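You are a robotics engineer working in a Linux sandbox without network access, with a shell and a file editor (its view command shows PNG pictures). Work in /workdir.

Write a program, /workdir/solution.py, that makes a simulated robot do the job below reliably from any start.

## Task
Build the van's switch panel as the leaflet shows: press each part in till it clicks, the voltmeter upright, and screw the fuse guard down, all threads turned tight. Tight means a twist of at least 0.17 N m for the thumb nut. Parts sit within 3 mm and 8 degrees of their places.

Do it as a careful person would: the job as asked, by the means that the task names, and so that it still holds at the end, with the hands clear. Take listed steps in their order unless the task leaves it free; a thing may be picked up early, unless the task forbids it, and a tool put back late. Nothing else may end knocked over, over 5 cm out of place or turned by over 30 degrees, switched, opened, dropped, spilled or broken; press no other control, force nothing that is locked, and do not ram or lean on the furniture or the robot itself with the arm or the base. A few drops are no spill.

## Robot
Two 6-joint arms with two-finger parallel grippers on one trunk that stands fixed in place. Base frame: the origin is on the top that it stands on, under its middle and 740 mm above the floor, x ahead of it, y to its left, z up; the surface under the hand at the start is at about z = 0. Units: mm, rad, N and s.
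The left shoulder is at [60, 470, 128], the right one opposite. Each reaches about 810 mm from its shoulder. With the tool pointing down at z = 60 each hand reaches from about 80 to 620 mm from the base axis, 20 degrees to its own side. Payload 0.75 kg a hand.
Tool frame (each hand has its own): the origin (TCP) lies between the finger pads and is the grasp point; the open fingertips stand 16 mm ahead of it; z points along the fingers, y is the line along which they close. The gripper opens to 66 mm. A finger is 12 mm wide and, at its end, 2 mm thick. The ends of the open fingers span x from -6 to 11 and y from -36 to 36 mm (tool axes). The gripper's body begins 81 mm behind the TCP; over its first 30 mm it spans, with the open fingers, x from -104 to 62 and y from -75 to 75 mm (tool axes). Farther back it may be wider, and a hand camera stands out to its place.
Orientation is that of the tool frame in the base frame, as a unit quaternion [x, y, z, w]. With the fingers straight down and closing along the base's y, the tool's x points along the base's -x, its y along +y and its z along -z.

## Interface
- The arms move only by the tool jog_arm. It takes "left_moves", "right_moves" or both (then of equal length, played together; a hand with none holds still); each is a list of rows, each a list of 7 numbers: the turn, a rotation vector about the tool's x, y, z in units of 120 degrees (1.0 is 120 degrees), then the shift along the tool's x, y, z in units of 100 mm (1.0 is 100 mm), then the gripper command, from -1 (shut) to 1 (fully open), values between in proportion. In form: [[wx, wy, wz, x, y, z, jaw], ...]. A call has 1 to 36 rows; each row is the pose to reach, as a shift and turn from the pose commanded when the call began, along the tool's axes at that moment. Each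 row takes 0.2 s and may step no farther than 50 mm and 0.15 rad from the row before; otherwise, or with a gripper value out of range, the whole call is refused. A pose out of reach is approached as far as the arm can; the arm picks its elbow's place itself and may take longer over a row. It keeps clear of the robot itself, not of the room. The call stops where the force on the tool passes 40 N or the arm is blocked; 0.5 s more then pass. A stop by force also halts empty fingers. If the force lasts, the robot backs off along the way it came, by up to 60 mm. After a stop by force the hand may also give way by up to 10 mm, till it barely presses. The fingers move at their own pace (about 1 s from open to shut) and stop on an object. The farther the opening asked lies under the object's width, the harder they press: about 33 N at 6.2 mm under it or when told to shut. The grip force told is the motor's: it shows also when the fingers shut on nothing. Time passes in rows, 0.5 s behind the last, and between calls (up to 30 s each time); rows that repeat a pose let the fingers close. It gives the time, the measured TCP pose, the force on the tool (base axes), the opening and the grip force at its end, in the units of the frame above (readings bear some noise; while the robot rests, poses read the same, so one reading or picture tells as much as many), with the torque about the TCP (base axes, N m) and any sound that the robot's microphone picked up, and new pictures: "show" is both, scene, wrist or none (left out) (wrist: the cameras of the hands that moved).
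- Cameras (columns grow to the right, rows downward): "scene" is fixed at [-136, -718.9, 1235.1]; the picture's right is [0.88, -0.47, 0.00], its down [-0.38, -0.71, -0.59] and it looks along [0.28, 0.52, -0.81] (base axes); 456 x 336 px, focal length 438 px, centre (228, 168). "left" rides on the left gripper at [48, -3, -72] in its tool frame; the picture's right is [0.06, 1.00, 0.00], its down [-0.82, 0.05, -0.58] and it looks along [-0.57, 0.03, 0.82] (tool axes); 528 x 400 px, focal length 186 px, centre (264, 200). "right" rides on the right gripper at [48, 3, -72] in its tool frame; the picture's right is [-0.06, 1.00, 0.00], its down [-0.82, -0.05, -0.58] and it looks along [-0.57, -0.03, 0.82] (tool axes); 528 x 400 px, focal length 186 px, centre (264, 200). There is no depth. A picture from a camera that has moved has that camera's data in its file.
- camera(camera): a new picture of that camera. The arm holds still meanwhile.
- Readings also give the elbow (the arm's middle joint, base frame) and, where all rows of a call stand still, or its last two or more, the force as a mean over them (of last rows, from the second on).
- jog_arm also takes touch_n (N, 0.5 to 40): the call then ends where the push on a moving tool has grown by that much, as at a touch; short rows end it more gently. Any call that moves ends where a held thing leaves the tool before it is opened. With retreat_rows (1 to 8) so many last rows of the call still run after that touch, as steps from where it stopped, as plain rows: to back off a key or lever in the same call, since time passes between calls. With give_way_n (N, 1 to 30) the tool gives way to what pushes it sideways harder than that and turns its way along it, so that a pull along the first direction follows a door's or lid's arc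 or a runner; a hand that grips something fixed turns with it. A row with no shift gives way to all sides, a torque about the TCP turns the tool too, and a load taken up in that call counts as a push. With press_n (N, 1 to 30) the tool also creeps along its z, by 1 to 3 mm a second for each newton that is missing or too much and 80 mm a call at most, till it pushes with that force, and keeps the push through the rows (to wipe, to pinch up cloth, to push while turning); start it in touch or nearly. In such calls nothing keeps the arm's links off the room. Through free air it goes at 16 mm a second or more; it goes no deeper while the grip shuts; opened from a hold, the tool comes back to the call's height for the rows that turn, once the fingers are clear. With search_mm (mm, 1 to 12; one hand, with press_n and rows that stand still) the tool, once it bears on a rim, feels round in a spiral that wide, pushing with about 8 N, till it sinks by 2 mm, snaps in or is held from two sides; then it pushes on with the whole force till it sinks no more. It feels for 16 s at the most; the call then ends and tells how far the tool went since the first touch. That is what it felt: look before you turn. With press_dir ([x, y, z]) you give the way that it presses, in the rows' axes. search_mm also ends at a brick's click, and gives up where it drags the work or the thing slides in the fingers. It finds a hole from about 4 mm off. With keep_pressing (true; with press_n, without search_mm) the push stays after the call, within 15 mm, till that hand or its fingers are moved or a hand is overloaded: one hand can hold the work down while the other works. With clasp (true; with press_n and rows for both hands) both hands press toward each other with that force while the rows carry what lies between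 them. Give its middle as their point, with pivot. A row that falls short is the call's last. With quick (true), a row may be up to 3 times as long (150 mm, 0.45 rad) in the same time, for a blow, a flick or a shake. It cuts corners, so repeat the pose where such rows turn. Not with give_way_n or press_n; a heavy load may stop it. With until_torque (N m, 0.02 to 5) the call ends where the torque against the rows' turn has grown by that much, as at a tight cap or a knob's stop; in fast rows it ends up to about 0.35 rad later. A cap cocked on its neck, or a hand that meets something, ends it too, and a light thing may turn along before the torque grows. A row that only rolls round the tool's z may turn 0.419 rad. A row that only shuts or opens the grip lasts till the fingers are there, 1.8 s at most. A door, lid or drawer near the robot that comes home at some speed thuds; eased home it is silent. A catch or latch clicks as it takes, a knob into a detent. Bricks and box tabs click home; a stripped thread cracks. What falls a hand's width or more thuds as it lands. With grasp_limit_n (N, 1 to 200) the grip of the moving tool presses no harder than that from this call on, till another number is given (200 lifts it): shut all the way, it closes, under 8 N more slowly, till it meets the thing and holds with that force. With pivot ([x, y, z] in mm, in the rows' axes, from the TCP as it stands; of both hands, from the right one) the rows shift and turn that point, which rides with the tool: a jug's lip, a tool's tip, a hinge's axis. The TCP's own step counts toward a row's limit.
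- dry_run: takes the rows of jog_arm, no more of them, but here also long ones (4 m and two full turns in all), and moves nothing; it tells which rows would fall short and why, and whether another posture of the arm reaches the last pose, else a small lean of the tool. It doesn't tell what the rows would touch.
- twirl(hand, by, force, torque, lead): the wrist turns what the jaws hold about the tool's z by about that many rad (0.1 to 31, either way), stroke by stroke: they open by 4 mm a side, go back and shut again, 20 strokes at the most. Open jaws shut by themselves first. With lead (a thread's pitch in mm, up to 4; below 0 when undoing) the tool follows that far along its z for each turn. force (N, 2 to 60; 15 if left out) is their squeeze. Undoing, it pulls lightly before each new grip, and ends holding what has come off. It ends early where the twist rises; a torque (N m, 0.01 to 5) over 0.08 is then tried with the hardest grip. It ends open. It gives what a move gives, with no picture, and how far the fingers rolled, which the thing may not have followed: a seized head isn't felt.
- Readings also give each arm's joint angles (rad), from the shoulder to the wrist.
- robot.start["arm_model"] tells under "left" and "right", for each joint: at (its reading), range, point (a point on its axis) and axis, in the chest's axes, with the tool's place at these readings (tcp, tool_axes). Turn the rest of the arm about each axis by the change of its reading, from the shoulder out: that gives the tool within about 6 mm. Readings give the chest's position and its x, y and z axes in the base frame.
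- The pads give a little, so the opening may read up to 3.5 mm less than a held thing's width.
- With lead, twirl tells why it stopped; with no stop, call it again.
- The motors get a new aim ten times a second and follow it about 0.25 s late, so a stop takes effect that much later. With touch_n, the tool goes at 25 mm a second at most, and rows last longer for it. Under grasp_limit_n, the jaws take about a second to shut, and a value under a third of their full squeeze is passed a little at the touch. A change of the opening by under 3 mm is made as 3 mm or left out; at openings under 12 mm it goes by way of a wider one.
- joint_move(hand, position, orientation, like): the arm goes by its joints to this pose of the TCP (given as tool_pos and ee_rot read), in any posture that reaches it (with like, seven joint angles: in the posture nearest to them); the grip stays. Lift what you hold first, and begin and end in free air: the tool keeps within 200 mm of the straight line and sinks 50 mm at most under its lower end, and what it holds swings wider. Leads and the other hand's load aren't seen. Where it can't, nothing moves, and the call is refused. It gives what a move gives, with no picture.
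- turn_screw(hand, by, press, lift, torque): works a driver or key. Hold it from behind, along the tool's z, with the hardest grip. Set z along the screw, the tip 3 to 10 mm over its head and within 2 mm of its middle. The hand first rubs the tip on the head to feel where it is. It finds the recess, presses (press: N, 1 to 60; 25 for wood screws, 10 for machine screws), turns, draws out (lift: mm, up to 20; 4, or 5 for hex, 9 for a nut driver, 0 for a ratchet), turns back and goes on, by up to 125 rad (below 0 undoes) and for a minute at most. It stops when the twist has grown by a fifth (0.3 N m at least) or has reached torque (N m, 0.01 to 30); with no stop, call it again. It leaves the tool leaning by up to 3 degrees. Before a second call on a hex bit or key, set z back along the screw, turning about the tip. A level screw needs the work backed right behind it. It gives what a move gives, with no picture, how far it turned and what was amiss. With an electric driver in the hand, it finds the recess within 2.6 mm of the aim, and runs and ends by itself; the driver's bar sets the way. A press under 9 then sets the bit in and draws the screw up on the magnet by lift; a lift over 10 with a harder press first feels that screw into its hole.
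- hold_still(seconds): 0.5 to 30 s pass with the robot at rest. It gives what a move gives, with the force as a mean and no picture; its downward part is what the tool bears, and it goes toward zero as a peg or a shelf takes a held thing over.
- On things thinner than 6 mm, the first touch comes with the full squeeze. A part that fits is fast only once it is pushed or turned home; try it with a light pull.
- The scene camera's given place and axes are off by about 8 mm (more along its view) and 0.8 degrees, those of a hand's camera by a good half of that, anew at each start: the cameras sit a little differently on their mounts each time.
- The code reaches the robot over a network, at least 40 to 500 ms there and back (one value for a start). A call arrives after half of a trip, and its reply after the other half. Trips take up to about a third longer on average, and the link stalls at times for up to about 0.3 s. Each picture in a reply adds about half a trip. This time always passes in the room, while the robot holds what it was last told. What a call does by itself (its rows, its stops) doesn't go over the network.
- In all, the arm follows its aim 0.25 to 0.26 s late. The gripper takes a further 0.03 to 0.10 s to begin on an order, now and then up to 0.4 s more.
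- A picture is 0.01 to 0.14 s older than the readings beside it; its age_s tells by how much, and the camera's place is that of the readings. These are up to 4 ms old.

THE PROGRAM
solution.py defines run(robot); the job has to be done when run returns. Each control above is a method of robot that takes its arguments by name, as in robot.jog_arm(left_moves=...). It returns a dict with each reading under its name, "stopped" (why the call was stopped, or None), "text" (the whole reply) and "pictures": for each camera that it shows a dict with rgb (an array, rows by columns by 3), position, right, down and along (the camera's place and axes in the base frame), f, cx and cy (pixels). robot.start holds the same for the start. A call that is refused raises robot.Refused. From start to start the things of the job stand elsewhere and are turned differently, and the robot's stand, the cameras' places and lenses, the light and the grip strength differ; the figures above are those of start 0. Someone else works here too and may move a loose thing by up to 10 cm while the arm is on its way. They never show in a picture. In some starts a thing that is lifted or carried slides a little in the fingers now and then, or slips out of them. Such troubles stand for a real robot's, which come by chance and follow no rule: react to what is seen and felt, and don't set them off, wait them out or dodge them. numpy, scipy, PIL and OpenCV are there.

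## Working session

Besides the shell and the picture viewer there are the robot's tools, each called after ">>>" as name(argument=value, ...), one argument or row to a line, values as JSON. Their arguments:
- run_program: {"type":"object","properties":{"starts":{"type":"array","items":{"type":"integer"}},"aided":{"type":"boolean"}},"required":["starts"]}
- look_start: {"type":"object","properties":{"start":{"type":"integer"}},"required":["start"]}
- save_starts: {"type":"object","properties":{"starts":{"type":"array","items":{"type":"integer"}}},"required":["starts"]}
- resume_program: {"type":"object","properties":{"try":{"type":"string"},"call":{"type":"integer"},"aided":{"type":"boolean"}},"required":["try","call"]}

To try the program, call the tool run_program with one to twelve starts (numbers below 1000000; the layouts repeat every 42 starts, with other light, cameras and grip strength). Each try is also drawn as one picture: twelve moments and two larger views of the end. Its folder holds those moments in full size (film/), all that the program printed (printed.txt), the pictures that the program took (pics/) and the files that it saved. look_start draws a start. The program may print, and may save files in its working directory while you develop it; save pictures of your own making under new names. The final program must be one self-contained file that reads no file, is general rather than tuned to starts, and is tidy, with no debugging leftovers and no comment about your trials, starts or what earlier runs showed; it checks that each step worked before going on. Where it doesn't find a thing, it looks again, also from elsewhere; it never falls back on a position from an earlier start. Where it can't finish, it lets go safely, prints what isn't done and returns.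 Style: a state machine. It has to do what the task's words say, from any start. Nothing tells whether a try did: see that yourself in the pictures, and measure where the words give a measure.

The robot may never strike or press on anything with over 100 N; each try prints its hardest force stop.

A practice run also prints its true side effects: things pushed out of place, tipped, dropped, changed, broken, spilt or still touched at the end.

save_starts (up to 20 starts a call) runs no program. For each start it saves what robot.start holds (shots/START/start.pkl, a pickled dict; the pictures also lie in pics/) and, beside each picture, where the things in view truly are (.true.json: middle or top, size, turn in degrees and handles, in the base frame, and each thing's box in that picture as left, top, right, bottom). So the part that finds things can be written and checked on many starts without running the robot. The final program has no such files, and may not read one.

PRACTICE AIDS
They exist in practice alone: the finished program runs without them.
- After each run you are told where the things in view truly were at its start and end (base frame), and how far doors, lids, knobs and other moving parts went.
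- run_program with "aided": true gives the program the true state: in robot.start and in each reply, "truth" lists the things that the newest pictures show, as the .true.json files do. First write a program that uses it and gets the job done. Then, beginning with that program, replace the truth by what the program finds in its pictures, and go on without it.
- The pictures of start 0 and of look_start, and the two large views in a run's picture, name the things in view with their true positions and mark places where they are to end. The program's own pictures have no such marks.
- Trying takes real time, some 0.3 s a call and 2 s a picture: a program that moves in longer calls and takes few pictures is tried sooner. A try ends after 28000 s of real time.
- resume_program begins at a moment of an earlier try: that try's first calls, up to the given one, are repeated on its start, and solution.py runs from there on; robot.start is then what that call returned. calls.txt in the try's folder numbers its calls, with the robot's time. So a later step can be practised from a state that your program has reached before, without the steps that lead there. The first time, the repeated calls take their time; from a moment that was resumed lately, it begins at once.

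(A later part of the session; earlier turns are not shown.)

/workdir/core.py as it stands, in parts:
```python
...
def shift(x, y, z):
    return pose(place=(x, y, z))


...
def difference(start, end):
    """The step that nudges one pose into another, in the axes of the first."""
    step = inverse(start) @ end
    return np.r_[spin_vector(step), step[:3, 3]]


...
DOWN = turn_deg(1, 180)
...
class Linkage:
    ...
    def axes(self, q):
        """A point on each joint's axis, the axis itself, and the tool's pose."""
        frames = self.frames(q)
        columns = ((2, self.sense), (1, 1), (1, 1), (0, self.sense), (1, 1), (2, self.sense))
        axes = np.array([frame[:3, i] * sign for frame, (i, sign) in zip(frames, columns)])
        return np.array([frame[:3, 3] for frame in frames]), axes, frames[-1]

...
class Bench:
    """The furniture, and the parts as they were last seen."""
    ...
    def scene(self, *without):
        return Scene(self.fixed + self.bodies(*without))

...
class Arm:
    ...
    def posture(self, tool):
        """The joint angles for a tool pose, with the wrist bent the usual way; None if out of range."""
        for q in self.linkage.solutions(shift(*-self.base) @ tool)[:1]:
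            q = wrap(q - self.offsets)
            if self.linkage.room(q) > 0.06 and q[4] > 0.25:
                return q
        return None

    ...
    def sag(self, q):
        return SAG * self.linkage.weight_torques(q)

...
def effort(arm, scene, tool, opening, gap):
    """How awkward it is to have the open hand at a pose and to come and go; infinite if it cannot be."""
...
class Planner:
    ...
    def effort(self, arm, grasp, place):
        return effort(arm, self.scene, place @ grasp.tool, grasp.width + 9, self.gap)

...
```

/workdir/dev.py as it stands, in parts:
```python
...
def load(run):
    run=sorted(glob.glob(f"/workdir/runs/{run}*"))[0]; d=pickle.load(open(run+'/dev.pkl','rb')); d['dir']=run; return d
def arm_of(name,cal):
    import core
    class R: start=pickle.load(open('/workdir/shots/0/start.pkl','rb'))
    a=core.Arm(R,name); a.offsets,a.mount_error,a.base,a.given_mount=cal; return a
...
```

```bash
cd /workdir; cat src/f_arm.py src/g_look.py src/h_plan.py
```

```text
# ----------------------------------------------------------------------------------------------
# One arm: calibration and motion
# ----------------------------------------------------------------------------------------------

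ROW_TURN, ROW_SHIFT, ROWS_PER_CALL = np.radians(120), 100.0, 36
FRICTION_LAG = np.radians([0.27, 0.11, 0.47, 0.15, 0.10, 0.34])
LOAD_LAG = np.radians([0.0, 0.07, 0.0, 0.0, 0.0, 0.0])
SAG = np.radians([0.0, 0.143, 0.14, 0.8, 0.6, 0.0])
ERROR_SPREAD = np.r_[np.radians([8, 0.7, 0.7, 3, 2]), np.radians([0.6, 0.6, 4]), 5, 5, 5, 200, 200, 5]
SIGHT_NOISE = np.diag(np.r_[np.radians([0.07] * 3), 0.2, 0.2, 0.2] ** 2)


def read_pose(reply, name):
    return pose(Rotation.from_quat(reply[name + "_ee_rot"]).as_matrix(), reply[name + "_tool_pos"])


class Arm:
    """Turns poses in the bench frame into the robot's rows, and its readings back into poses."""

    def __init__(self, robot, name):
        self.robot, self.name = robot, name
        self.side = 1 if name == "left" else -1
        self.linkage = Linkage(name, robot.start)
        picture = robot.start["pictures"][name]
        camera = pose(np.array([picture["right"], picture["down"], picture["along"]]).T, picture["position"])
        self.given_mount = nudge(difference(read_pose(robot.start, name), camera))
        self.offsets = np.zeros(6)
        self.mount_error = np.zeros(6)
        self.base = np.zeros(3)
        self.sightings = []
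        self.jaw = 1.0
        self.trim = np.zeros(6)
        self.load = np.zeros((0, 4))
        self.take_readings(robot.start)
        self.aim = self.joints - self.sag(self.joints)

    # -- what the arm knows of itself

    def take_readings(self, reply):
        self.reply = reply
        self.joints = self.linkage.sharpened(np.delete(reply[self.name + "_joint angles"], 2), read_pose(reply, self.name))
        self.opening = reply[self.name + "_opening"]
        self.force = np.array(reply[self.name + "_ft_force"])

    def tool_at(self, q):
        return shift(*self.base) @ self.linkage.tool(q + self.offsets)

    @property
    def tool(self):
        return self.tool_at(self.joints)

    def mount(self):
        return self.given_mount @ nudge(self.mount_error)

    def posture(self, tool):
        """The joint angles for a tool pose, with the wrist bent the usual way; None if out of range."""
        for q in self.linkage.solutions(shift(*-self.base) @ tool)[:1]:
            q = wrap(q - self.offsets)
            if self.linkage.room(q) > 0.06 and q[4] > 0.25:
                return q
        return None

    def posture_near(self, tool, q):
        found = self.linkage.nearest(shift(*-self.base) @ tool, q + self.offsets)
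        return None if found is None else found - self.offsets

    def calibrate(self):
        """Fits the joints' offsets, the camera's mount and the arm's place to all sightings."""
        start = np.r_[self.offsets[:5], self.mount_error, self.base]
        expected = np.r_[np.zeros(11), self.base[:2], 0]
        weights = [np.linalg.inv(np.linalg.cholesky(spread + SIGHT_NOISE)) for _, _, spread in self.sightings]

        def misfit(values):
            self.offsets = np.r_[values[:5], self.offsets[5]]
            self.mount_error, self.base = values[5:11], values[11:]
            mount = self.mount()
            errors = [weight @ difference(camera, self.tool_at(q) @ mount)
                      for (q, camera, _), weight in zip(self.sightings, weights)]
            return np.r_[np.ravel(errors), (values - expected) / ERROR_SPREAD]

        best = least_squares(misfit, start, x_scale=ERROR_SPREAD, loss="soft_l1", f_scale=2.0)
        return float(np.sqrt(np.mean(misfit(best.x) ** 2)))

    def sight(self, view, reach):
        found = sight_marks(view, FACE_MARKS, view.camera, view.free, reach)
        if found is not None:
            self.sightings.append((view.joints, *found))
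        return found is not None

    def find_finger_roll(self, views):
        """Sets the last joint's offset so that the fingertips in the pictures lie along the tool's y."""
        blend = copy.copy(views[0])
        blend.rgb = np.mean([view.rgb for view in views], axis=0)
        found = sight_marks(blend, finger_marks(blend.opening), self.mount(), np.ones_like(blend.free), 10)
        if found is None:
            raise Setback(f"the {self.name} camera does not show the fingers where they belong")
        tips = np.array([(PAD_MIDDLE, side * blend.opening / 2, FINGERTIP) for side in (-1, 1)])
        eye, rays = self.mount()[:3, 3], carry(inverse(found[0]), tips) @ self.mount()[:3, :3].T
        tips = eye + rays * (FINGERTIP - eye[2]) / rays[:, 2:]
        roll = heading(tips[1] - tips[0]) - np.pi / 2
        self.finger_check = tips.mean(0), length(tips[1] - tips[0])
        self.offsets[5] += self.linkage.sense * roll
        self.mount_error = difference(self.given_mount, turn(2, -roll) @ self.mount())

    def look(self):
        return View(self.robot.camera(camera=self.name)["pictures"][self.name], self)

    # -- rows

    def sag(self, q):
        return SAG * self.linkage.weight_torques(q)

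    def lag(self, q):
        return FRICTION_LAG + LOAD_LAG * abs(self.linkage.weight_torques(q))

    def aims(self, path):
        """Aims that lead a path by what friction and weight will hold the joints back."""
        q, aims = self.joints, []
        lead = np.clip(self.aim - self.trim + self.sag(q) - q, -self.lag(q), self.lag(q))
        for target in path:
            lag = self.lag(target)
            lead = np.clip(lead + 40 * (target - q), -lag, lag)
            aims.append(target + lead - self.sag(target) + self.trim)
            q = target
        return aims

    def send(self, aims, look=False, **options):
        """Plays aims as rows; gives the picture if one is asked for."""
        while aims:
            now, aims = aims[:ROWS_PER_CALL], aims[ROWS_PER_CALL:]
            start = self.linkage.tool(self.aim)
            steps = [difference(start, self.linkage.tool(aim)) for aim in now]
            rows = [[*map(float, step[:3] / ROW_TURN), *map(float, step[3:] / ROW_SHIFT), self.jaw] for step in steps]
            show = "wrist" if look and not aims else "none"
            self.take_readings(self.robot.jog_arm(**{self.name + "_moves": rows}, show=show, **options))
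            self.aim = now[-1]
            if self.reply["stopped"]:
                self.aim = self.joints
                raise Setback(f"the {self.name} arm was stopped: {self.reply['stopped']}")
        return View(self.reply["pictures"][self.name], self) if look else None

    def follow(self, path, look=False, **options):
        """Goes through joint postures, one to a row or more where a row would be too long."""
        aims, last = [], self.aim
        for aim in self.aims(path):
            step = difference(self.linkage.tool(last), self.linkage.tool(aim))
            count = int(max(length(step[:3]) / 0.135, length(step[3:]) / 45)) + 1
            aims += [last + (aim - last) * (i + 1) / count for i in range(count)]
            last = aim
        return self.send(aims + [last] * (2 if look else 1), look, **options)

    def swing(self, start, end):
        """The postures on the way by the joints."""
        count = int(np.abs(end - start).max() / 0.1) + 2
        return [start + (end - start) * t for t in (1 - np.cos(np.linspace(0, np.pi, count + 3)[1:])) / 2]

    def line(self, q, end, step=12.0):
        """The postures on the straight way from a posture to a tool pose; None if there is none."""
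        start = self.tool_at(q)
        way = difference(start, end)
        count = int(max(length(way[3:]) / step, length(way[:3]) / 0.1)) + 1
        path = []
        for i in range(count):
            following = self.posture_near(start @ nudge(way * (i + 1) / count), q)
            if following is None or self.linkage.room(following) < 0.03 or np.abs(following - q).max() > 0.35:
                return None
            q = following
            path.append(q)
        return path

    def slack(self, scene, q, opening=None, enough=20.0):
        """The least gap between the scene and the forearm, the hand and what it holds."""
        frames = [shift(*self.base) @ frame for frame in self.linkage.frames(q + self.offsets)]
        fingers = finger_pair(self.opening if opening is None else opening)
        forearm = np.array([(x, 0, 0, 50) for x in range(0, 300, 50)])
        groups = (moved(frames[-1], np.vstack([fingers, self.load])), moved(frames[-1], BODY_BALLS),
                  moved(frames[2], forearm))
        return min(scene.slack(group, enough) for group in groups)

    def raised(self, q, height):
        """A posture with the hand higher up: straight above, or else by the shoulder alone."""
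        above = self.posture_near(shift(0, 0, height) @ self.tool_at(q), q)
        if above is not None and self.linkage.room(above) > 0.03 and above[4] > 0.2:
            return above
        return q - (0, height / 500, 0, 0, 0, 0)

    def travel(self, scene, goal, look=False):
        """Goes to a posture by the joints, with the hand raised as far as the way needs it."""
        wanted = min(self.slack(scene, self.joints) - 2, self.slack(scene, goal) - 2, 14.0)
        ways = []
        for height in (0, 40, 80, 130, 200):
            stops = [self.joints, self.raised(self.joints, height), self.raised(goal, height), goal]
            path = [q for start, end in itertools.pairwise(stops) if np.abs(end - start).max() > 0.01
                    for q in self.swing(start, end)] + [goal]
            ways.append((min(self.slack(scene, start + (end - start) * t)
                             for start, end in itertools.pairwise([self.joints] + path) for t in (0.5, 1)), path))
            if ways[-1][0] >= wanted:
                break
        slack, path = max(ways, key=lambda way: way[0])
        if slack < min(wanted, 3.0):
            raise Setback(f"the {self.name} arm finds no free way")
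        self.trim = np.zeros(6)
        return self.follow(path, look)

    def glide(self, end, step=12.0, look=False, **options):
        path = self.line(self.joints, end, step)
        if path is None:
            raise Setback(f"the {self.name} arm cannot go straight there")
        return self.follow(path, look, **options)

    def miss(self, tool):
        """How far the fingertips are from where a tool pose would have them."""
        tips = [(PAD_MIDDLE, y, z) for y in (-15, 15) for z in (5, 30)]
        return float(np.linalg.norm(carry(tool, tips) - carry(self.tool, tips), axis=1).max())

    def settle(self, tool, within=0.4, tries=4):
        """Corrects the aim, in free air, until the tool has come to a pose that it was sent to."""
        target = self.posture_near(tool, self.joints)
        for _ in range(tries):
            if self.miss(tool) < within:
                break
            self.trim = np.clip(self.trim + target - self.joints, -0.03, 0.03)
            self.follow([target])

    def set_jaw(self, opening, look=False, **options):
        self.jaw = float(np.clip(2 * opening / FULL_OPENING - 1, -1, 1))
        return self.send([self.aim] * 2, look, **options)

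    def reset_aim(self, q):
        """Goes to a posture in free air by the one call that takes an absolute pose."""
        tool = self.linkage.tool(q)
        self.take_readings(self.robot.joint_move(
            hand=self.name, position=tool[:3, 3].tolist(), like=np.insert(q, 2, 0).tolist(),
            orientation=Rotation.from_matrix(tool[:3, :3]).as_quat().tolist()))
        self.aim = q


# ----------------------------------------------------------------------------------------------
# Where to look from
# ----------------------------------------------------------------------------------------------

PARK = (-110, 400, 230)
CALIBRATION_VIEWS = ((90, 155, 0, 0, 0), (60, 145, 60, 0, 20), (60, 145, -60, 0, -15), (60, 135, -120, 25, 0),
                     (40, 130, -90, 40, 0), (100, 135, 0, 25, 25), (130, 135, 30, -20, 0),
                     (90, 135, 90, 0, -20), (90, 130, -30, 10, -30))


def leaning(towards, degrees, yaw):
    """The tool's axes when it points down, turned by a yaw and leant so that the hand lies to one side."""
    return turn_deg(2, towards) @ turn_deg(1, degrees) @ turn_deg(2, yaw - towards) @ DOWN


def park_posture(arm):
    return arm.posture(shift(*np.multiply(PARK, (1, arm.side, 1))) @ DOWN)


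def calibrate_on_console(arm):
    """Finds the console from above, then looks at it from many postures to learn the arm's errors."""
    views = []
    for x, y in ((-20, 90), (-50, 40), (-20, 160)):
        view = arm.follow(arm.swing(arm.joints, arm.posture(shift(x, arm.side * y, 230) @ DOWN)), look=True)
        score, console = find_console(view)
        view.camera = inverse(console) @ view.camera
        views.append(view)
        if score > 0.4 and arm.sight(view, 14):
            arm.base = arm.base - console[:3, 3]
            arm.calibrate()
            break
    else:
        raise Setback(f"the {arm.name} camera does not find the console")
    for y, z, yaw, sideways, ahead in CALIBRATION_VIEWS:
        q = arm.posture(shift(-15, arm.side * y, z) @ turn_deg(0, -arm.side * sideways) @ turn_deg(1, ahead)
                        @ turn_deg(2, arm.side * yaw) @ DOWN)
        if q is not None:
            views.append(arm.follow(arm.swing(arm.joints, q), look=True))
            if arm.sight(views[-1], 14 if len(arm.sightings) < 4 else 6):
                arm.calibrate()
    if len(arm.sightings) < 6:
        raise Setback(f"the {arm.name} camera saw the console too seldom to rely on it")
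    arm.find_finger_roll(views)
    return views


def survey_postures(arm):
    """Postures from which the camera sees each spot on this arm's side of the bench twice or more."""
    stands = ((-130, 60, 0), (-150, 260, 0), (-130, 470, 0), (-30, 330, 90), (20, 480, 0), (30, 300, 0),
              (90, 420, 0), (-10, 400, -90), (-130, 200, -90), (30, 90, 0))
    return [q for x, y, yaw in stands
            if (q := arm.posture(shift(x, arm.side * y, 190) @ turn_deg(2, arm.side * yaw) @ DOWN)) is not None]


def close_postures(arm, scene, spot, count, distance=55.0):
    """Postures from which the camera sees a spot between the fingers, from well spread directions."""
    options = []
    leans = [(0, 0)] + list(itertools.product(range(0, 360, 60), (18, 36)))
    for (towards, degrees), back in itertools.product(leans, (distance, distance + 35)):
        if len(options) > 14 and degrees != 18:
            continue
        for yaw in range(0, 360, 30):
            tool = shift(*spot) @ leaning(towards, degrees, yaw) @ shift(10, 0, -back)
            q = arm.posture(tool)
            if q is not None and abs(q[5]) < 2.8 and arm.slack(scene, q, FULL_OPENING) > 10:
                eye = (tool @ arm.mount())[:3, 3]
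                low = spot + [(x, y, -3) for x in (-12, 12) for y in (-12, 12)]
                hidden = (scene.depths(eye, low - eye).min(0) < 0.88).mean()
                cost = 0.004 * degrees + 0.004 * (back - distance) + hidden + 0.02 * abs(lean(unit(eye - spot)) - 28)
                options.append((cost, unit(eye - spot), q))
    chosen = []
    while options and len(chosen) < count:
        chosen.append(min(options, key=lambda option: option[0] + 0.02 * abs(option[2] - arm.joints).sum()
                          - min([0.7] + [length(option[1] - other[1]) for other in chosen])))
        options = [option for option in options if option is not chosen[-1]]
    return sorted((q for _, _, q in chosen), key=lambda q: q[5] * (1 if arm.joints[5] < 0 else -1))


# ----------------------------------------------------------------------------------------------
# Choosing grasps
# ----------------------------------------------------------------------------------------------

APPROACH, LIFT = 32.0, 25.0
REST_SPOTS = [(x, y) for x in (-112, -60, 0, 60) for y in range(-360, 361, 40) if x < -100 or abs(y) > 220]


@dataclass(eq=False)
class Grasp:
    """The tool's pose in a part's frame, with the fingers closing along the part's x."""
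    tool: np.ndarray
    width: float
    tilt: float


def grasp_at(point, depth, tilt, width):
    """The grasp that has a point of the part on the fingers' middle line, so deep behind their tips."""
    tool = shift(*point) @ turn_deg(0, tilt) @ turn_deg(2, 90) @ DOWN
    return Grasp(tool @ shift(-PAD_MIDDLE, 0, depth - FINGERTIP), width, tilt)


def grasps_of(part):
    if part.kind == "guard":
        return [Grasp(shift(x, 0, 0) @ turn_deg(1, tilt) @ DOWN @ shift(0, 0, 4 - FINGERTIP), GUARD[1], tilt)
                for x in (-32,) for tilt in (0, -12, 12, -24, 24)]
    grasps = []
    for tilt in range(-165, 181, 15):
        sine, cosine = np.sin(np.radians(tilt)), np.cos(np.radians(tilt))
        if part.kind == "rocker":
            grasps.append(grasp_at((0, 0, 6.2), 7, tilt, 43.2))
        elif part.kind == "fuse":
            aside = np.sign(sine) * (1.9 - 5 * abs(cosine)) * (abs(sine) > 0.3)
            grasps.append(grasp_at((0, aside, 3.4 - 2.4 * cosine), 0, tilt, 18.9))
        elif part.kind == "module":
            grasps.append(grasp_at((0, 0, 11.5), 4.5, tilt, 35.6) if abs(tilt) < 120 else grasp_at((0, 0, -9), 5, tilt, 27.7))
        else:
            grasps.append(grasp_at((0, 0, 1.5 * (part.kind == "nut")), 3.5, tilt, 2 * part.half[0]))
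    return grasps


def alike_poses(part, place, step=15):
    """The turns about its own axis, in degrees, that leave a part's shape as it is, with the poses."""
    if part.round:
        level = np.degrees(np.arctan2(-place[2, 0], place[2, 1]))
        angles = level + np.arange(0, 360, step)
    else:
        angles = (0, 180)
    return [(angle, place @ turn_deg(2, angle)) for angle in angles]


def effort(arm, scene, tool, opening, gap):
    """How awkward it is to have the open hand at a pose and to come and go; infinite if it cannot be."""
    if tool[2, 2] > -0.5:
        return np.inf
    postures = [arm.posture(place) for place in (tool, tool @ shift(0, 0, -APPROACH), shift(0, 0, LIFT) @ tool)]
    if any(q is None for q in postures) or np.ptp(postures, axis=0).max() > 0.6:
        return np.inf
    fingers = scene.slack(moved(tool, finger_pair(opening)), 6)
    if fingers < gap or scene.slack(moved(tool, BODY_BALLS), 4) < 3 or arm.slack(scene, postures[1], opening, 4) < 3:
        return np.inf
    q = postures[0]
    return ((lean(-tool[:3, 2]) / 45) ** 2 + max(0, 0.5 - arm.linkage.room(q)) * 3 + max(0, 0.7 - q[4]) * 2
            + max(0, -0.3 - q[2]) + max(0, gap + 2 - fingers) / 3)


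class Planner:
    """Finds the ways to take one part to its seat: at once, or by putting it down in a better pose."""

    def __init__(self, arms, bench, part):
        self.arms, self.part = arms, part
        self.scene = bench.scene(part)
        self.grasps = grasps_of(part)
        self.gap = -0.2 if part.kind == "fuse" else 0.8
        self.seat_efforts, self.rest_values = {}, {}
        self.rests = self.rest_poses()

    def effort(self, arm, grasp, place):
        return effort(arm, self.scene, place @ grasp.tool, grasp.width + 9, self.gap)

    def rest_poses(self):
        """Poses on free spots of the mat in which the part stands, or lies if it cannot stand."""
        part, rests = self.part, []
        room = length(part.half[:2]) + 22
        for x, y in REST_SPOTS:
            if self.scene.slack(np.array([(x, y, MAT + 22, 0)]), room) < 21.9 or part.kind == "guard":
                continue
            rests.append(settled(part, shift(x, y, 30) @ turn_deg(0, 90 * (part.kind == "fuse"))))
        return rests

    def seats(self, dial=None):
        seat = self.part.seat
        if self.part.name == "voltmeter":
            return [] if dial is None else [seat @ turn_deg(2, -dial)]
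        return [place for _, place in alike_poses(self.part, seat)]

    def best_seat(self, arm, grasp, dial=None):
        """(effort, pose) of the best way round in which to hold the part to its seat."""
        if abs(grasp.tilt) > (20 if self.part.round else 62):
            return np.inf, None
        key = (arm, grasp, dial if dial is None else round(dial))
        if key not in self.seat_efforts:
            started = shift(0, 0, self.part.leeway)
            self.seat_efforts[key] = min([(np.inf, None)] + [(self.effort(arm, grasp, started @ seat), seat)
                                                            for seat in self.seats(dial)], key=lambda way: way[0])
        return self.seat_efforts[key]

    def picks(self, place, dial=None):
        """Each way to pick the part up from a pose: (effort, arm, grasp, alike pose, dial)."""
        for angle, alike in alike_poses(self.part, place):
            for arm, grasp in itertools.product(self.arms, self.grasps):
                cost = self.effort(arm, grasp, alike) if (alike @ grasp.tool)[2, 2] < -0.5 else np.inf
                if np.isfinite(cost):
                    yield cost + 3 * abs(alike[2, 0]), arm, grasp, alike, None if dial is None else dial - angle

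    def direct(self, place, dial=None):
        """The best pick from a pose after which the part can go straight to its seat: (effort, pick)."""
        ways = [(pick[0] + 1.5 * self.best_seat(pick[1], pick[2], pick[4])[0], pick) for pick in self.picks(place, dial)]
        return min(ways, key=lambda way: way[0], default=(np.inf, None))
```

```bash
cd /workdir; cat dev.py build.py exp/common.py exp/p1.py exp/p2.py vs.py ds.py; ls runs | tail -30
```

```text
"""development hooks: logging of views, truth"""
import pickle,numpy as np,cv2,os,time,glob
np.set_printoptions(linewidth=200,suppress=True,precision=2)
VIEWS=[]; STATE={'truth':{},'tag':'','n':0}
class Rec:
    def __init__(s,r): s.r=r; s.start=r.start; s.Refused=r.Refused; s.note(r.start); STATE['start']={k:v for k,v in r.start.items()}; os.makedirs('v',exist_ok=True)
    def note(s,rep):
        if rep.get('truth'): STATE['truth']=rep['truth']
    def __getattr__(s,n):
        f=getattr(s.r,n)
        def g(**k):
            rep=f(**k); s.note(rep); STATE['n']+=1; STATE['t']=rep.get('t',STATE.get('t')); return rep
        return g
def hook(G):
    V=G['View']; init=V.__init__
    def new(self,picture,arm):
        init(self,picture,arm); self.id=len(VIEWS)
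        cv2.imwrite(f'v/{self.id:03d}.png',np.asarray(picture['rgb'])[...,::-1],[cv2.IMWRITE_PNG_COMPRESSION,1])
        VIEWS.append(dict(id=self.id,arm=arm.name,joints=self.joints,opening=self.opening,f=self.focal,tool=self.tool,camera=self.camera,tag=STATE['tag'],truth=STATE['truth'],call=STATE['n'],cal=(arm.offsets.copy(),arm.mount_error.copy(),arm.base.copy(),arm.given_mount)))
    V.__init__=new
def tag(t): STATE['tag']=t
def save(**k): pickle.dump(dict(views=VIEWS,**k),open('dev.pkl','wb'))
def load(run):
    run=sorted(glob.glob(f"/workdir/runs/{run}*"))[0]; d=pickle.load(open(run+'/dev.pkl','rb')); d['dir']=run; return d
def arm_of(name,cal):
    import core
    class R: start=pickle.load(open('/workdir/shots/0/start.pkl','rb'))
    a=core.Arm(R,name); a.offsets,a.mount_error,a.base,a.given_mount=cal; return a
def view(d,i,cal=None):
    import core
    v=d['views'][i]; a=arm_of(v['arm'],cal or v['cal']); a.joints=v['joints']; a.opening=v['opening']
    V=core.View(dict(rgb=cv2.imread(f"{d['dir']}/v/{i:03d}.png")[...,::-1],f=v['f'],cx=264.,cy=200.),a); V.id=i; V.truth=v['truth']; V.tag=v['tag']; return V
def log(*a): print(*a,file=open('log.txt','a'))

def mark(name,arms,bench,**extra):
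    st=dict(arms={a.name:{k:v for k,v in vars(a).items() if k not in('robot','linkage','reply','sightings')} for a in arms},parts=[{k:v for k,v in vars(p).items() if k in('place','done','dial','seat')} for p in bench.parts],foot=bench.foot,start=STATE['start'],extra=extra,truth=STATE['truth'])
    pickle.dump(st,open(f'mark_{name}.pkl','wb')); log('MARK',name,'call',STATE['n'])
def restore(G,robot,path):
    st=pickle.load(open(glob.glob('/workdir/runs/'+path)[0],'rb')); STATE['start']=st['start']; STATE['truth']=st['truth']
    class R: start=st['start']
    arms=[]
    for n,v in st['arms'].items():
        a=G['Arm'](R,n); vars(a).update(v); a.robot=robot; a.take_readings(robot.start); arms.append(a)
    b=G['Bench'](st['foot']); b.foot=st['foot']
    for p,v in zip(b.parts,st['parts']): vars(p).update(v)
    return arms,b,st['extra']
import glob,sys
src=''.join(open(f).read() for f in sorted(glob.glob('/workdir/src/*.py'))).rstrip()+'\n'
open('/workdir/core.py','w').write(src)
if len(sys.argv)>1 and sys.argv[1]=='final': open('/workdir/solution.py','w').write(src)
elif len(sys.argv)>1: open('/workdir/solution.py','w').write(src+'\n\nimport sys\nsys.path.insert(0,"/workdir")\nimport dev\ndev.hook(globals())\n'+open('/workdir/exp/'+sys.argv[1]+'.py').read())
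def startup(robot):
    arms=[Arm(robot,n) for n in('left','right')]
    for a in arms:
        a.base=np.array([-340.,0,0]); a.reset_aim(park_posture(a))
    for a in arms:
        dev.tag('cal'); calibrate_on_console(a); a.follow(a.swing(a.joints,park_posture(a)))
        dev.log(a.name,len(a.sightings),np.degrees(a.offsets),np.degrees(a.mount_error[:3]),a.mount_error[3:],a.base,a.finger_check)
    foot=(arms[0].base+arms[1].base)/2; bench=Bench(foot); bench.foot=foot; views=[]; dev.tag('survey')
    for a in arms:
        views+=[a.travel(bench.scene(),q,True) for q in survey_postures(a)]; a.travel(bench.scene(),park_posture(a))
    bench.discover(bench.looks(views))
    for p in bench.parts: dev.log(p.name,None if p.place is None else (p.place[:3,3],round(lean(p.place[:3,2]))))
    return arms,bench
def cals(arms): return {a.name:(a.offsets,a.mount_error,a.base,a.given_mount) for a in arms}
log=dev.log
def truth(part,O):
    nm={'rocker':'rocker module','fuse':'blade fuse','nut':'thumb nut','knob':'dimmer knob','guard':'fuse guard'}.get(part.kind) or {'voltmeter':'voltmeter','charger':'charging module','outlet':'outlet module'}[part.name]
    T=[t for t in dev.STATE['truth'] if t['name']==nm]
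    if not T: return None
    t=min(T,key=lambda t:length(t['centre']-O-part.place[:3,3])); return t['centre']-O,t['yaw'],t['tilt']
def run(robot):
    robot=dev.Rec(robot); arms,bench,_=dev.restore(globals(),robot,'013*/mark_survey.pkl'); O=np.array([340,-20,0])
    try:
        part=bench.parts[2]; arm=arms[0]; dev.tag('close')
        views=[arm.travel(bench.scene(),q,True) for q in close_postures(arm,bench.scene(),part.place[:3,3],3)]
        log('refit',bench.refit(part,bench.looks(views)),part.place[:3,3],lean(part.place[:3,2]),truth(part,O))
        plan=Planner(arms,bench,part); cost,(c,arm,grasp,place,dial)=plan.direct(part.place); log('plan',cost,c,arm.name,grasp.tilt,lean(-(place@grasp.tool)[:3,2]))
        tool=place@grasp.tool; pre=tool@shift(0,0,-APPROACH); arm.jaw=2*(grasp.width+10)/66-1; dev.tag('pick')
        arm.travel(bench.scene(),arm.posture(pre)); log('miss',arm.miss(pre)); 
        for i in range(3): arm.settle(pre,.2,1); log('miss',arm.miss(pre),np.degrees(arm.posture(pre)-arm.joints))
        arm.look()
        arm.glide(tool,6); log('at grasp',arm.miss(tool),difference(tool,arm.tool),arm.force); arm.look()
        arm.set_jaw(0,True); log('closed',arm.opening,arm.reply['left_grip_force'],difference(tool,arm.tool),arm.force,truth(part,O))
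        v=arm.glide(shift(0,0,LIFT)@tool,6,True); log('lifted',arm.opening,truth(part,O))
        part.place=None; held=inverse(grasp.tool); L=Look(v,bench.scene())
        P,e=refine(part,v.tool@held,[L],spreads=(.2,.03,.03,.5,3,3)); log('in hand',e,difference(v.tool@held,P),P[:3,3],lean(P[:3,2])); held=inverse(v.tool)@P
        from ds import draw
        ims=[draw(part,P,L,size=300)]
        seat=plan.best_seat(arm,grasp)[1]; hover=shift(0,0,26)@seat; dev.tag('hover'); arm.load=np.c_[carry(held,part.hull),0*part.hull[:,0]]
        arm.travel(bench.scene(),arm.posture(shift(0,0,10)@hover@inverse(held))); T=hover@inverse(held); arm.glide(T,5); log('miss',arm.miss(T)); arm.settle(T,.3); log('miss',arm.miss(T))
        v=arm.look(); L=Look(v,bench.scene()); P,e=refine(part,v.tool@held,[L],spreads=(.2,.03,.03,.5,3,3)); log('in hand',e,difference(v.tool@held,P),P[:3,3],lean(P[:3,2])); held=inverse(v.tool)@P; ims.append(draw(part,P,L,size=300))
        part.place=P; log(truth(part,O)); part.place=None
        f=sight_marks(v,FACE_MARKS,v.camera,v.free,4); log('sight',None if f is None else (difference(P,f[0]@inverse(v.camera)@P),np.sqrt(np.diag(f[1]))))
        from sheet import sheet
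        sheet(ims+[v.rgb.astype(np.uint8)[:300,100:400]],3,'a.png',1)
        dev.mark('hover',arms,bench,held=held,seat=seat,fix=f[0]@inverse(v.camera))
    finally: dev.save()
log=dev.log
def run(robot):
    robot=dev.Rec(robot); arms,bench,X=dev.restore(globals(),robot,'019*/mark_near.pkl'); arm=arms[0]; seat=X['seat']; part=bench.parts[2]; rec=[]
    def tr(): return [(t['centre'],t['yaw'],t['tilt']) for t in dev.STATE['truth'] if t['name']=='rocker module' and t['centre'][2]>40]
    def brief(k): 
        r=arm.reply; log(k,round(r['t'],1),r['stopped'],{k:v for k,v in r.items() if not k.startswith(('left','right','chest')) and k not in('text','t','truth','pictures','stopped')},carry(arm.tool,(3,0,16)),arm.force,r['left_moment'],tr())
        rec.append((arm.aim,arm.joints,np.r_[arm.force,r['left_moment']]))
    K=np.array([250,360,400,72,95,30.]); T=shift(*seat[:2,3],FACE+19)@turn_deg(2,90)@DOWN@shift(-3,0,-16)
    arm.glide(T,3,True); brief('touch'); q=arm.posture(T); base=arm.aim
    pts,ax,tool=arm.linkage.axes(q+arm.offsets); J=np.cross(ax,carry(tool,(3,0,16))-pts)/1000; rng=np.random.default_rng(0)
    try:
        for f in(5,10,14,18,22,26,30,34,38,42,46):
            aim=base+J@[0,0,-f]/K; arm.send([(aim+arm.aim)/2,aim],True); brief(f)
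        for i in range(10):
            aim=base+(J@[*rng.normal(size=2)*5,-30])/K+rng.normal(size=6)*.006; arm.send([(aim+arm.aim)/2,aim]); brief('r')
    except Setback as e: brief(e); log(arm.reply['text'][-400:])
    arm.send([base]); arm.jaw=1; arm.glide(shift(0,0,40)@arm.tool,8,True); brief('up'); dev.save(rec=rec)
import cv2,glob,sys
from sheet import sheet
r=sorted(glob.glob('runs/'+sys.argv[1]+'*'))[0]; f=sorted(glob.glob(r+'/v/*.png')); ids=eval(sys.argv[2]) if len(sys.argv)>2 else range(len(f)); ids=[i for i in ids if i<len(f)]
full=len(sys.argv)>3
sheet([cv2.imread(f[i]) if full else cv2.imread(f[i])[50:270,134:394] for i in ids],4 if full else 6,'view/a.png',.7 if full else 1,[str(i) for i in ids])
import dev,pickle,glob,numpy as np,cv2,itertools
from core import *
RUNS=['011_start1']+[p.split('/')[1] for p in sorted(glob.glob('runs/012*'))]
NAMES={'rocker module':'rocker','blade fuse':'fuse','voltmeter':'voltmeter','charging module':'charger','outlet module':'outlet','dimmer knob':'knob','thumb nut':'left nut','fuse guard':'guard'}
def load(r):
    d=pickle.load(open(f'runs/{r}/dev.pkl','rb')); d['dir']='runs/'+r; d['scene']=Scene(furniture(-d['O']))
    for v in d['views']: v['cal']=(*v['cal'][:2],v['cal'][2]-(0,0,5.7),v['cal'][3])
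    for a in d['cal']: c=d['cal'][a]; d['cal'][a]=(*c[:2],c[2]-(0,0,5.7),c[3])
    return d
def groups(d):
    for k,g in itertools.groupby([v for v in d['views'] if not isinstance(v['tag'],str)],key=lambda v:(v['tag'][0],tuple(v['tag'][1]))):
        g=list(g)
        if k[0] not in NAMES: continue
        now=[t for t in g[-1]['truth'] if t['name']==k[0] and length(np.array(t['centre'])-d['O']-k[1])<2]
        if now: yield NAMES[k[0]],np.array(k[1],float),now[0],[v['id'] for v in g]
def draw(part,P,look,half=None,size=120):
    from crop import crop
    import copy
    V=copy.copy(look.view); V.rgb=look.rgb.clip(0,255); im,f=crop(V,P[:3,3],half or 1.15*length(part.half[1:] if part.round else part.half),size); im=(255*(im/255.)**.7).astype(np.uint8)
    eye=(inverse(P)@V.camera)[:3,3]; pts=np.vstack([s.edges(eye,1.5)[0] for s in part.solids]); pts=pts[(1-first_hit(part.solids,eye,pts-eye)[1])*length(eye)<.5]
    for p in f(V.project(carry(P,pts))): cv2.circle(im,tuple(np.round(p*16).astype(int)),7,(0,255,0) if 'red' in part.name or 'orange' in part.name else (0,0,255),-1,cv2.LINE_AA,4)
    return im
002_start1
005_start0
006_start0
006_start1
006_start10
006_start4
007_start0
008_start0
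009_start0
010_start0
011_start1
011_start10
012_start10
012_start11
012_start12
012_start2
012_start3
012_start4
012_start5
012_start7
012_start8
012_start9
013_start2
014_start2
015_start2
016_start2
017_start2
018_start2
019_start2
020_start2
```

```bash
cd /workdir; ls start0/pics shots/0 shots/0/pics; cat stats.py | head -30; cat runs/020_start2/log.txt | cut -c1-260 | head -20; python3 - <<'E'
import json
for t in json.load(open('/workdir/shots/0/pics/000_scene.true.json')) if isinstance(json.load(open('/workdir/shots/0/pics/000_scene.true.json')),list) else json.load(open('/workdir/shots/0/pics/000_scene.true.json'))['things']: print(str(t)[:250])
E
```

```text
shots/0:
pics
start.pkl

shots/0/pics:
000_left.json
000_left.png
000_left.true.json
000_right.json
000_right.png
000_right.true.json
000_scene.json
000_scene.png
000_scene.true.json

start0/pics:
000_left.json
000_left.png
000_right.json
000_right.png
000_scene.json
000_scene.png
import json,collections
import numpy as np
def things(s):
    th={}
    for c in ['scene','left','right']:
        d=json.load(open(f'shots/{s}/pics/000_{c}.true.json'))
        for t in d['things']:
            th[(t['name'],tuple(t['centre']))]=t
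    return [th[k] for k in sorted(th)]
if __name__=='__main__':
    by=collections.defaultdict(list)
    for s in list(range(45))+[84]:
        for t in things(s): by[t['name']].append((s,t))
    for n,l in by.items():
        if n in('switch console','switch kit board'): 
            print(n,collections.Counter((tuple(t['centre']),t['yaw'],tuple(t['size'])) for s,t in l));continue
        l=[(s,t) for s,t in l if s<42]
        c=np.array([t['centre'] for s,t in l])
        print(n,len(l),set(tuple(t['size']) for s,t in l),c.min(0),c.max(0))
        print('   ',collections.Counter((t['tilt'],t['centre'][2]) for s,t in l).most_common())
    for s in (0,42,84):
        print([(t['name'][:5],t['centre'],t['yaw']) for t in things(s)])
    print([(s,t['centre'],t['yaw'],t['tilt']) for s,t in by['fuse guard']])
touch 291.9 None {} [35.51 29.91 76.84] [-0.8 -0.7  4.7] [0.01, 0.03, -0.04] [([374.0, 10.0, 59.0], 89.0, 1)]
5 293.1 None {} [35.92 30.34 74.18] [ 0.7 -1.4  6. ] [-0.03, 0.05, -0.05] [([375.0, 10.0, 57.0], 90.0, 3)]
10 294.3 None {} [36.   30.66 73.07] [ 0.5 -2.5  8.8] [-0.04, 0.03, -0.03] [([374.0, 10.0, 56.0], 90.0, 2)]
14 295.6 None {} [35.81 30.47 72.26] [ 0.7 -1.8  9.8] [-0.07, 0.03, -0.04] [([374.0, 10.0, 55.0], 90.0, 3)]
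18 296.8 None {} [35.79 30.4  71.79] [ 0.7 -1.9 13.9] [-0.07, 0.03, 0.0] [([374.0, 10.0, 54.0], 90.0, 3)]
22 298.0 None {} [35.52 30.25 70.48] [ 1.4 -1.3 14.3] [-0.03, -0.03, 0.03] [([374.0, 10.0, 53.0], 90.0, 2)]
26 299.3 None {'heard': 'snap'} [34.62 30.11 65.95] [ 0.4  0.7 15.3] [-0.15, -0.03, -0.02] [([374.0, 10.0, 49.0], 90.0, 0)]
30 300.5 None {} [34.47 29.96 65.11] [ 1.3 -1.4 18.7] [-0.2, 0.02, -0.09] [([374.0, 10.0, 48.0], 90.0, 0)]
34 301.7 None {} [34.55 29.97 65.1 ] [ 2.  -3.9 21.6] [-0.16, 0.04, 0.0] [([374.0, 10.0, 48.0], 90.0, 0)]
38 302.9 None {} [34.55 29.97 65.1 ] [ 2.6 -3.8 23.6] [-0.13, 0.01, 0.02] [([374.0, 10.0, 48.0], 90.0, 0)]
42 304.3 None {} [34.46 29.93 64.99] [ 2.4 -4.5 24.8] [-0.08, -0.12, 0.05] [([374.0, 10.0, 48.0], 90.0, 0)]
46 305.5 None {} [34.47 30.02 64.99] [ 1.2 -1.4 26. ] [-0.07, -0.07, -0.01] [([374.0, 10.0, 48.0], 90.0, 0)]
r 306.7 None {} [34.45 30.05 65.11] [ 3.6 -5.1 16.9] [-0.08, -0.07, 0.01] [([374.0, 10.0, 48.0], 90.0, 0)]
r 307.8 None {} [34.42 30.04 65.2 ] [-2.1  7.  16.4] [0.07, -0.04, 0.01] [([374.0, 10.0, 48.0], 90.0, 0)]
r 308.9 None {} [34.39 29.94 65.19] [ 4.6 -2.4 19.1] [0.09, -0.07, -0.06] [([374.0, 10.0, 48.0], 90.0, 0)]
r 310.1 None {} [34.43 30.04 65.2 ] [-1.5 -3.1 16.3] [-0.05, 0.09, 0.02] [([374.0, 10.0, 48.0], 90.0, 0)]
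r 311.1 None {} [34.37 30.14 65.11] [ 1.6 -4.2 15.3] [-0.28, -0.07, -0.08] [([374.0, 10.0, 48.0], 90.0, 0)]
r 312.3 None {} [34.19 30.03 65.08] [ 6.8 -9.1 16.9] [-0.39, -0.19, 0.04] [([374.0, 10.0, 48.0], 90.0, 0)]
r 313.4 None {} [34.36 30.39 65.24] [-2.8 -4.7 17.5] [-0.15, 0.07, 0.0] [([374.0, 10.0, 48.0], 90.0, 0)]
r 314.5 None {} [34.33 30.31 65.25] [ 0.5 -5.4 14.5] [-0.27, -0.12, 0.12] [([374.0, 10.0, 48.0], 90.0, 0)]
{'name': 'fuse guard', 'centre': [406.0, -302.0, 18.0], 'size': [205.0, 26.0, 18.0], 'yaw': 93.0, 'tilt': 0, 'foot_top_z': [9.0, 27.0], 'box': [303, 209, 349, 266]}
{'name': 'rocker module', 'centre': [180.0, 392.0, 17.0], 'size': [24.0, 44.0, 34.0], 'yaw': 173.0, 'tilt': 59, 'foot_top_z': [-2.0, 36.0], 'box': [161, 109, 173, 122]}
{'name': 'rocker module', 'centre': [196.0, 271.0, 21.0], 'size': [24.0, 44.0, 34.0], 'yaw': -17.0, 'tilt': 84, 'foot_top_z': [7.0, 34.0], 'box': [179, 129, 190, 142]}
{'name': 'rocker module', 'centre': [175.0, 180.0, 16.0], 'size': [24.0, 44.0, 34.0], 'yaw': -172.0, 'tilt': 108, 'foot_top_z': [-1.0, 33.0], 'box': [183, 148, 197, 163]}
{'name': 'rocker module', 'centre': [374.0, 304.0, 21.0], 'size': [24.0, 44.0, 34.0], 'yaw': 13.0, 'tilt': 84, 'foot_top_z': [7.0, 34.0], 'box': [217, 106, 230, 118]}
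{'name': 'blade fuse', 'centre': [411.0, 255.0, 12.0], 'size': [19.0, 5.0, 19.0], 'yaw': 69.0, 'tilt': 90, 'foot_top_z': [9.0, 14.0]}
{'name': 'blade fuse', 'centre': [434.0, 398.0, 12.0], 'size': [19.0, 5.0, 19.0], 'yaw': 173.0, 'tilt': 90, 'foot_top_z': [9.0, 14.0]}
{'name': 'blade fuse', 'centre': [237.0, 407.0, 12.0], 'size': [19.0, 5.0, 19.0], 'yaw': 142.0, 'tilt': 90, 'foot_top_z': [9.0, 14.0]}
{'name': 'blade fuse', 'centre': [320.0, 323.0, 12.0], 'size': [19.0, 5.0, 19.0], 'yaw': 8.0, 'tilt': 90, 'foot_top_z': [9.0, 14.0]}
{'name': 'voltmeter', 'centre': [216.0, -268.0, 26.0], 'size': [36.0, 36.0, 34.0], 'yaw': -161.0, 'tilt': 0, 'foot_top_z': [9.0, 43.0]}
{'name': 'charging module', 'centre': [503.0, -289.0, 17.0], 'size': [36.0, 36.0, 34.0], 'yaw': -89.0, 'tilt': 80, 'foot_top_z': [-11.0, 44.0], 'box': [340, 212, 355, 226]}
{'name': 'outlet module', 'centre': [199.0, -198.0, 26.0], 'size': [36.0, 36.0, 34.0], 'yaw': 79.0, 'tilt': 0, 'foot_top_z': [9.0, 43.0], 'box': [243, 229, 255, 243]}
{'name': 'dimmer knob', 'centre': [326.0, -374.0, 17.0], 'size': [24.0, 24.0, 16.0], 'yaw': -8.0, 'tilt': 0, 'foot_top_z': [9.0, 25.0], 'box': [311, 262, 320, 272]}
{'name': 'thumb nut', 'centre': [345.0, -316.0, 16.0], 'size': [25.0, 25.0, 13.0], 'yaw': 87.0, 'tilt': 0, 'foot_top_z': [9.0, 22.0], 'box': [306, 244, 315, 253]}
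{'name': 'thumb nut', 'centre': [286.0, -456.0, 12.0], 'size': [25.0, 25.0, 13.0], 'yaw': -33.0, 'tilt': 50, 'foot_top_z': [-6.0, 29.0], 'box': [316, 293, 326, 303]}
{'name': 'switch console', 'centre': [340.0, -20.0, 45.0], 'size': [320.0, 150.0, 71.0], 'yaw': -90.0, 'tilt': 0, 'foot_top_z': [9.0, 80.0], 'box': [218, 132, 290, 224]}
```

View /workdir/start0/pics/000_left.png

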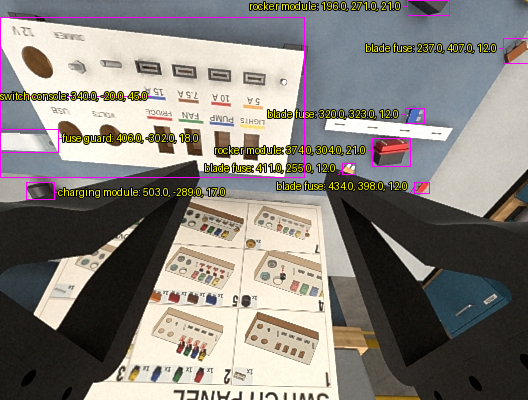

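```bash
cd /workdir; python3 build.py; cat > t20.py <<'E'
import dev,pickle,numpy as np,time
from core import *
d=dev.load('020'); a=dev.arm_of('left',d['views'][0]['cal'])
K=np.array([150,210,215,45,58,15.])
for aim,q,w in d['rec']:
    pts,ax,tool=a.linkage.axes(q); tau=np.cross(ax,tool[:3,3]-pts)@w[:3]/1000+ax@w[3:]
    est=q-a.sag(q)-tau/K
    e=difference(a.linkage.tool(aim),a.linkage.tool(est)); print(w[:3],np.degrees(est-aim),e[3:])
b=Bench(np.array([-340,20,0])); s=b.scene(); t=time.time()
for i in range(200): effort(a,s,shift(0,250,40)@DOWN,40,1)
print((time.time()-t)/200); t=time.time()
for i in range(200): a.posture(shift(0,250,40)@DOWN)
print((time.time()-t)/200)
E
OMP_NUM_THREADS=1 python3 t20.py; grep -h "first touch" runs/01[5-9]*/log.txt | cut -c1-700 | head -5
```

```text
[-0.8 -0.7  4.7] [-0.26 -0.02 -0.6  -0.27  0.38 -0.24] [-1.15 -3.33 -3.45]
[ 0.7 -1.4  6. ] [-0.11 -0.2  -0.21 -0.19  0.26 -0.11] [-0.93 -1.4  -3.02]
[ 0.5 -2.5  8.8] [-0.3  -0.19  0.04 -0.39  0.3  -0.17] [-3.29 -2.81 -1.67]
[ 0.7 -1.8  9.8] [-0.16 -0.35  0.03 -0.26  0.11 -0.12] [-1.52 -1.82 -3.31]
[ 0.7 -1.9 13.9] [-0.15 -0.03  0.2  -0.3   0.11 -0.27] [-2.38 -1.42  0.63]
[ 1.4 -1.3 14.3] [ 0.05 -0.12 -0.09  0.11  0.19 -0.38] [ 0.36  0.85 -1.58]
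[ 0.4  0.7 15.3] [ 0.11  0.3  -0.57  0.27  0.05 -0.21] [ 2.6   0.6  -0.06]
[ 1.3 -1.4 18.7] [ 0.05  0.53 -0.23 -0.05  0.38  0.18] [-0.56  0.69  3.84]
[ 2.  -3.9 21.6] [-0.09  0.4   0.4  -0.29  0.42 -0.08] [-3.91  0.3   5.84]
[ 2.6 -3.8 23.6] [ 0.04  0.35  0.4  -0.12  0.46 -0.15] [-2.94  1.85  5.42]
[ 2.4 -4.5 24.8] [-0.07 -0.02  0.78 -0.07  0.21 -0.26] [-3.65  1.36  3.87]
[ 1.2 -1.4 26. ] [ 0.06 -0.24  0.51  0.09 -0.45 -0.04] [0.31 0.81 0.38]
[ 3.6 -5.1 16.9] [-0.16 -0.16  0.87 -0.    0.16 -0.44] [-4.    0.9   2.97]
[-2.1  7.  16.4] [-0.22 -0.18  0.3  -0.03 -1.02  0.07] [ 0.75 -3.33 -0.3 ]
[ 4.6 -2.4 19.1] [-0.2   0.    0.32  0.23  0.61 -0.01] [-3.35  1.01  1.59]
[-1.5 -3.1 16.3] [ 0.12  0.13  0.33 -0.12  0.3  -0.14] [-1.59  2.01  2.98]
[ 1.6 -4.2 15.3] [-0.13 -0.28  0.19 -0.28  0.05 -0.09] [-1.82 -1.35 -1.73]
[ 6.8 -9.1 16.9] [-0.34 -0.09  0.17 -0.14  0.49 -0.04] [-3.99 -1.72 -0.06]
[-2.8 -4.7 17.5] [ 0.52  0.49  0.11 -0.35  0.49  0.4 ] [0.1  4.58 5.22]
[ 0.5 -5.4 14.5] [ 0.66 -0.05  0.11 -0.29  0.    0.01] [2.76 4.54 0.18]
[-0.3  0.1 18.9] [-0.18 -0.1  -0.14  0.04 -0.02  0.03] [-0.32 -1.64 -1.71]
[-0.2  1.5 16.1] [ 0.07  0.33  0.1  -0.35 -0.    0.16] [-0.95 -0.12  3.71]
[-2.9  4.3 -0.3] [ 0.02 -0.79  0.02  0.12 -1.3  -0.09] [ 4.27 -2.   -7.67]
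0.0009406840801239013
4.997491836547852e-05
stopped in row 2 (left hand): it sank and bears again, or is held from two sides; the commanded pose is now the measured one ['stopped', 'text', 't', 'the left tool went since the first touch', 'chest position', 'chest axes', 'stopped in row 2 (left hand)', 'truth', 'pictures'] t: 264.5
```

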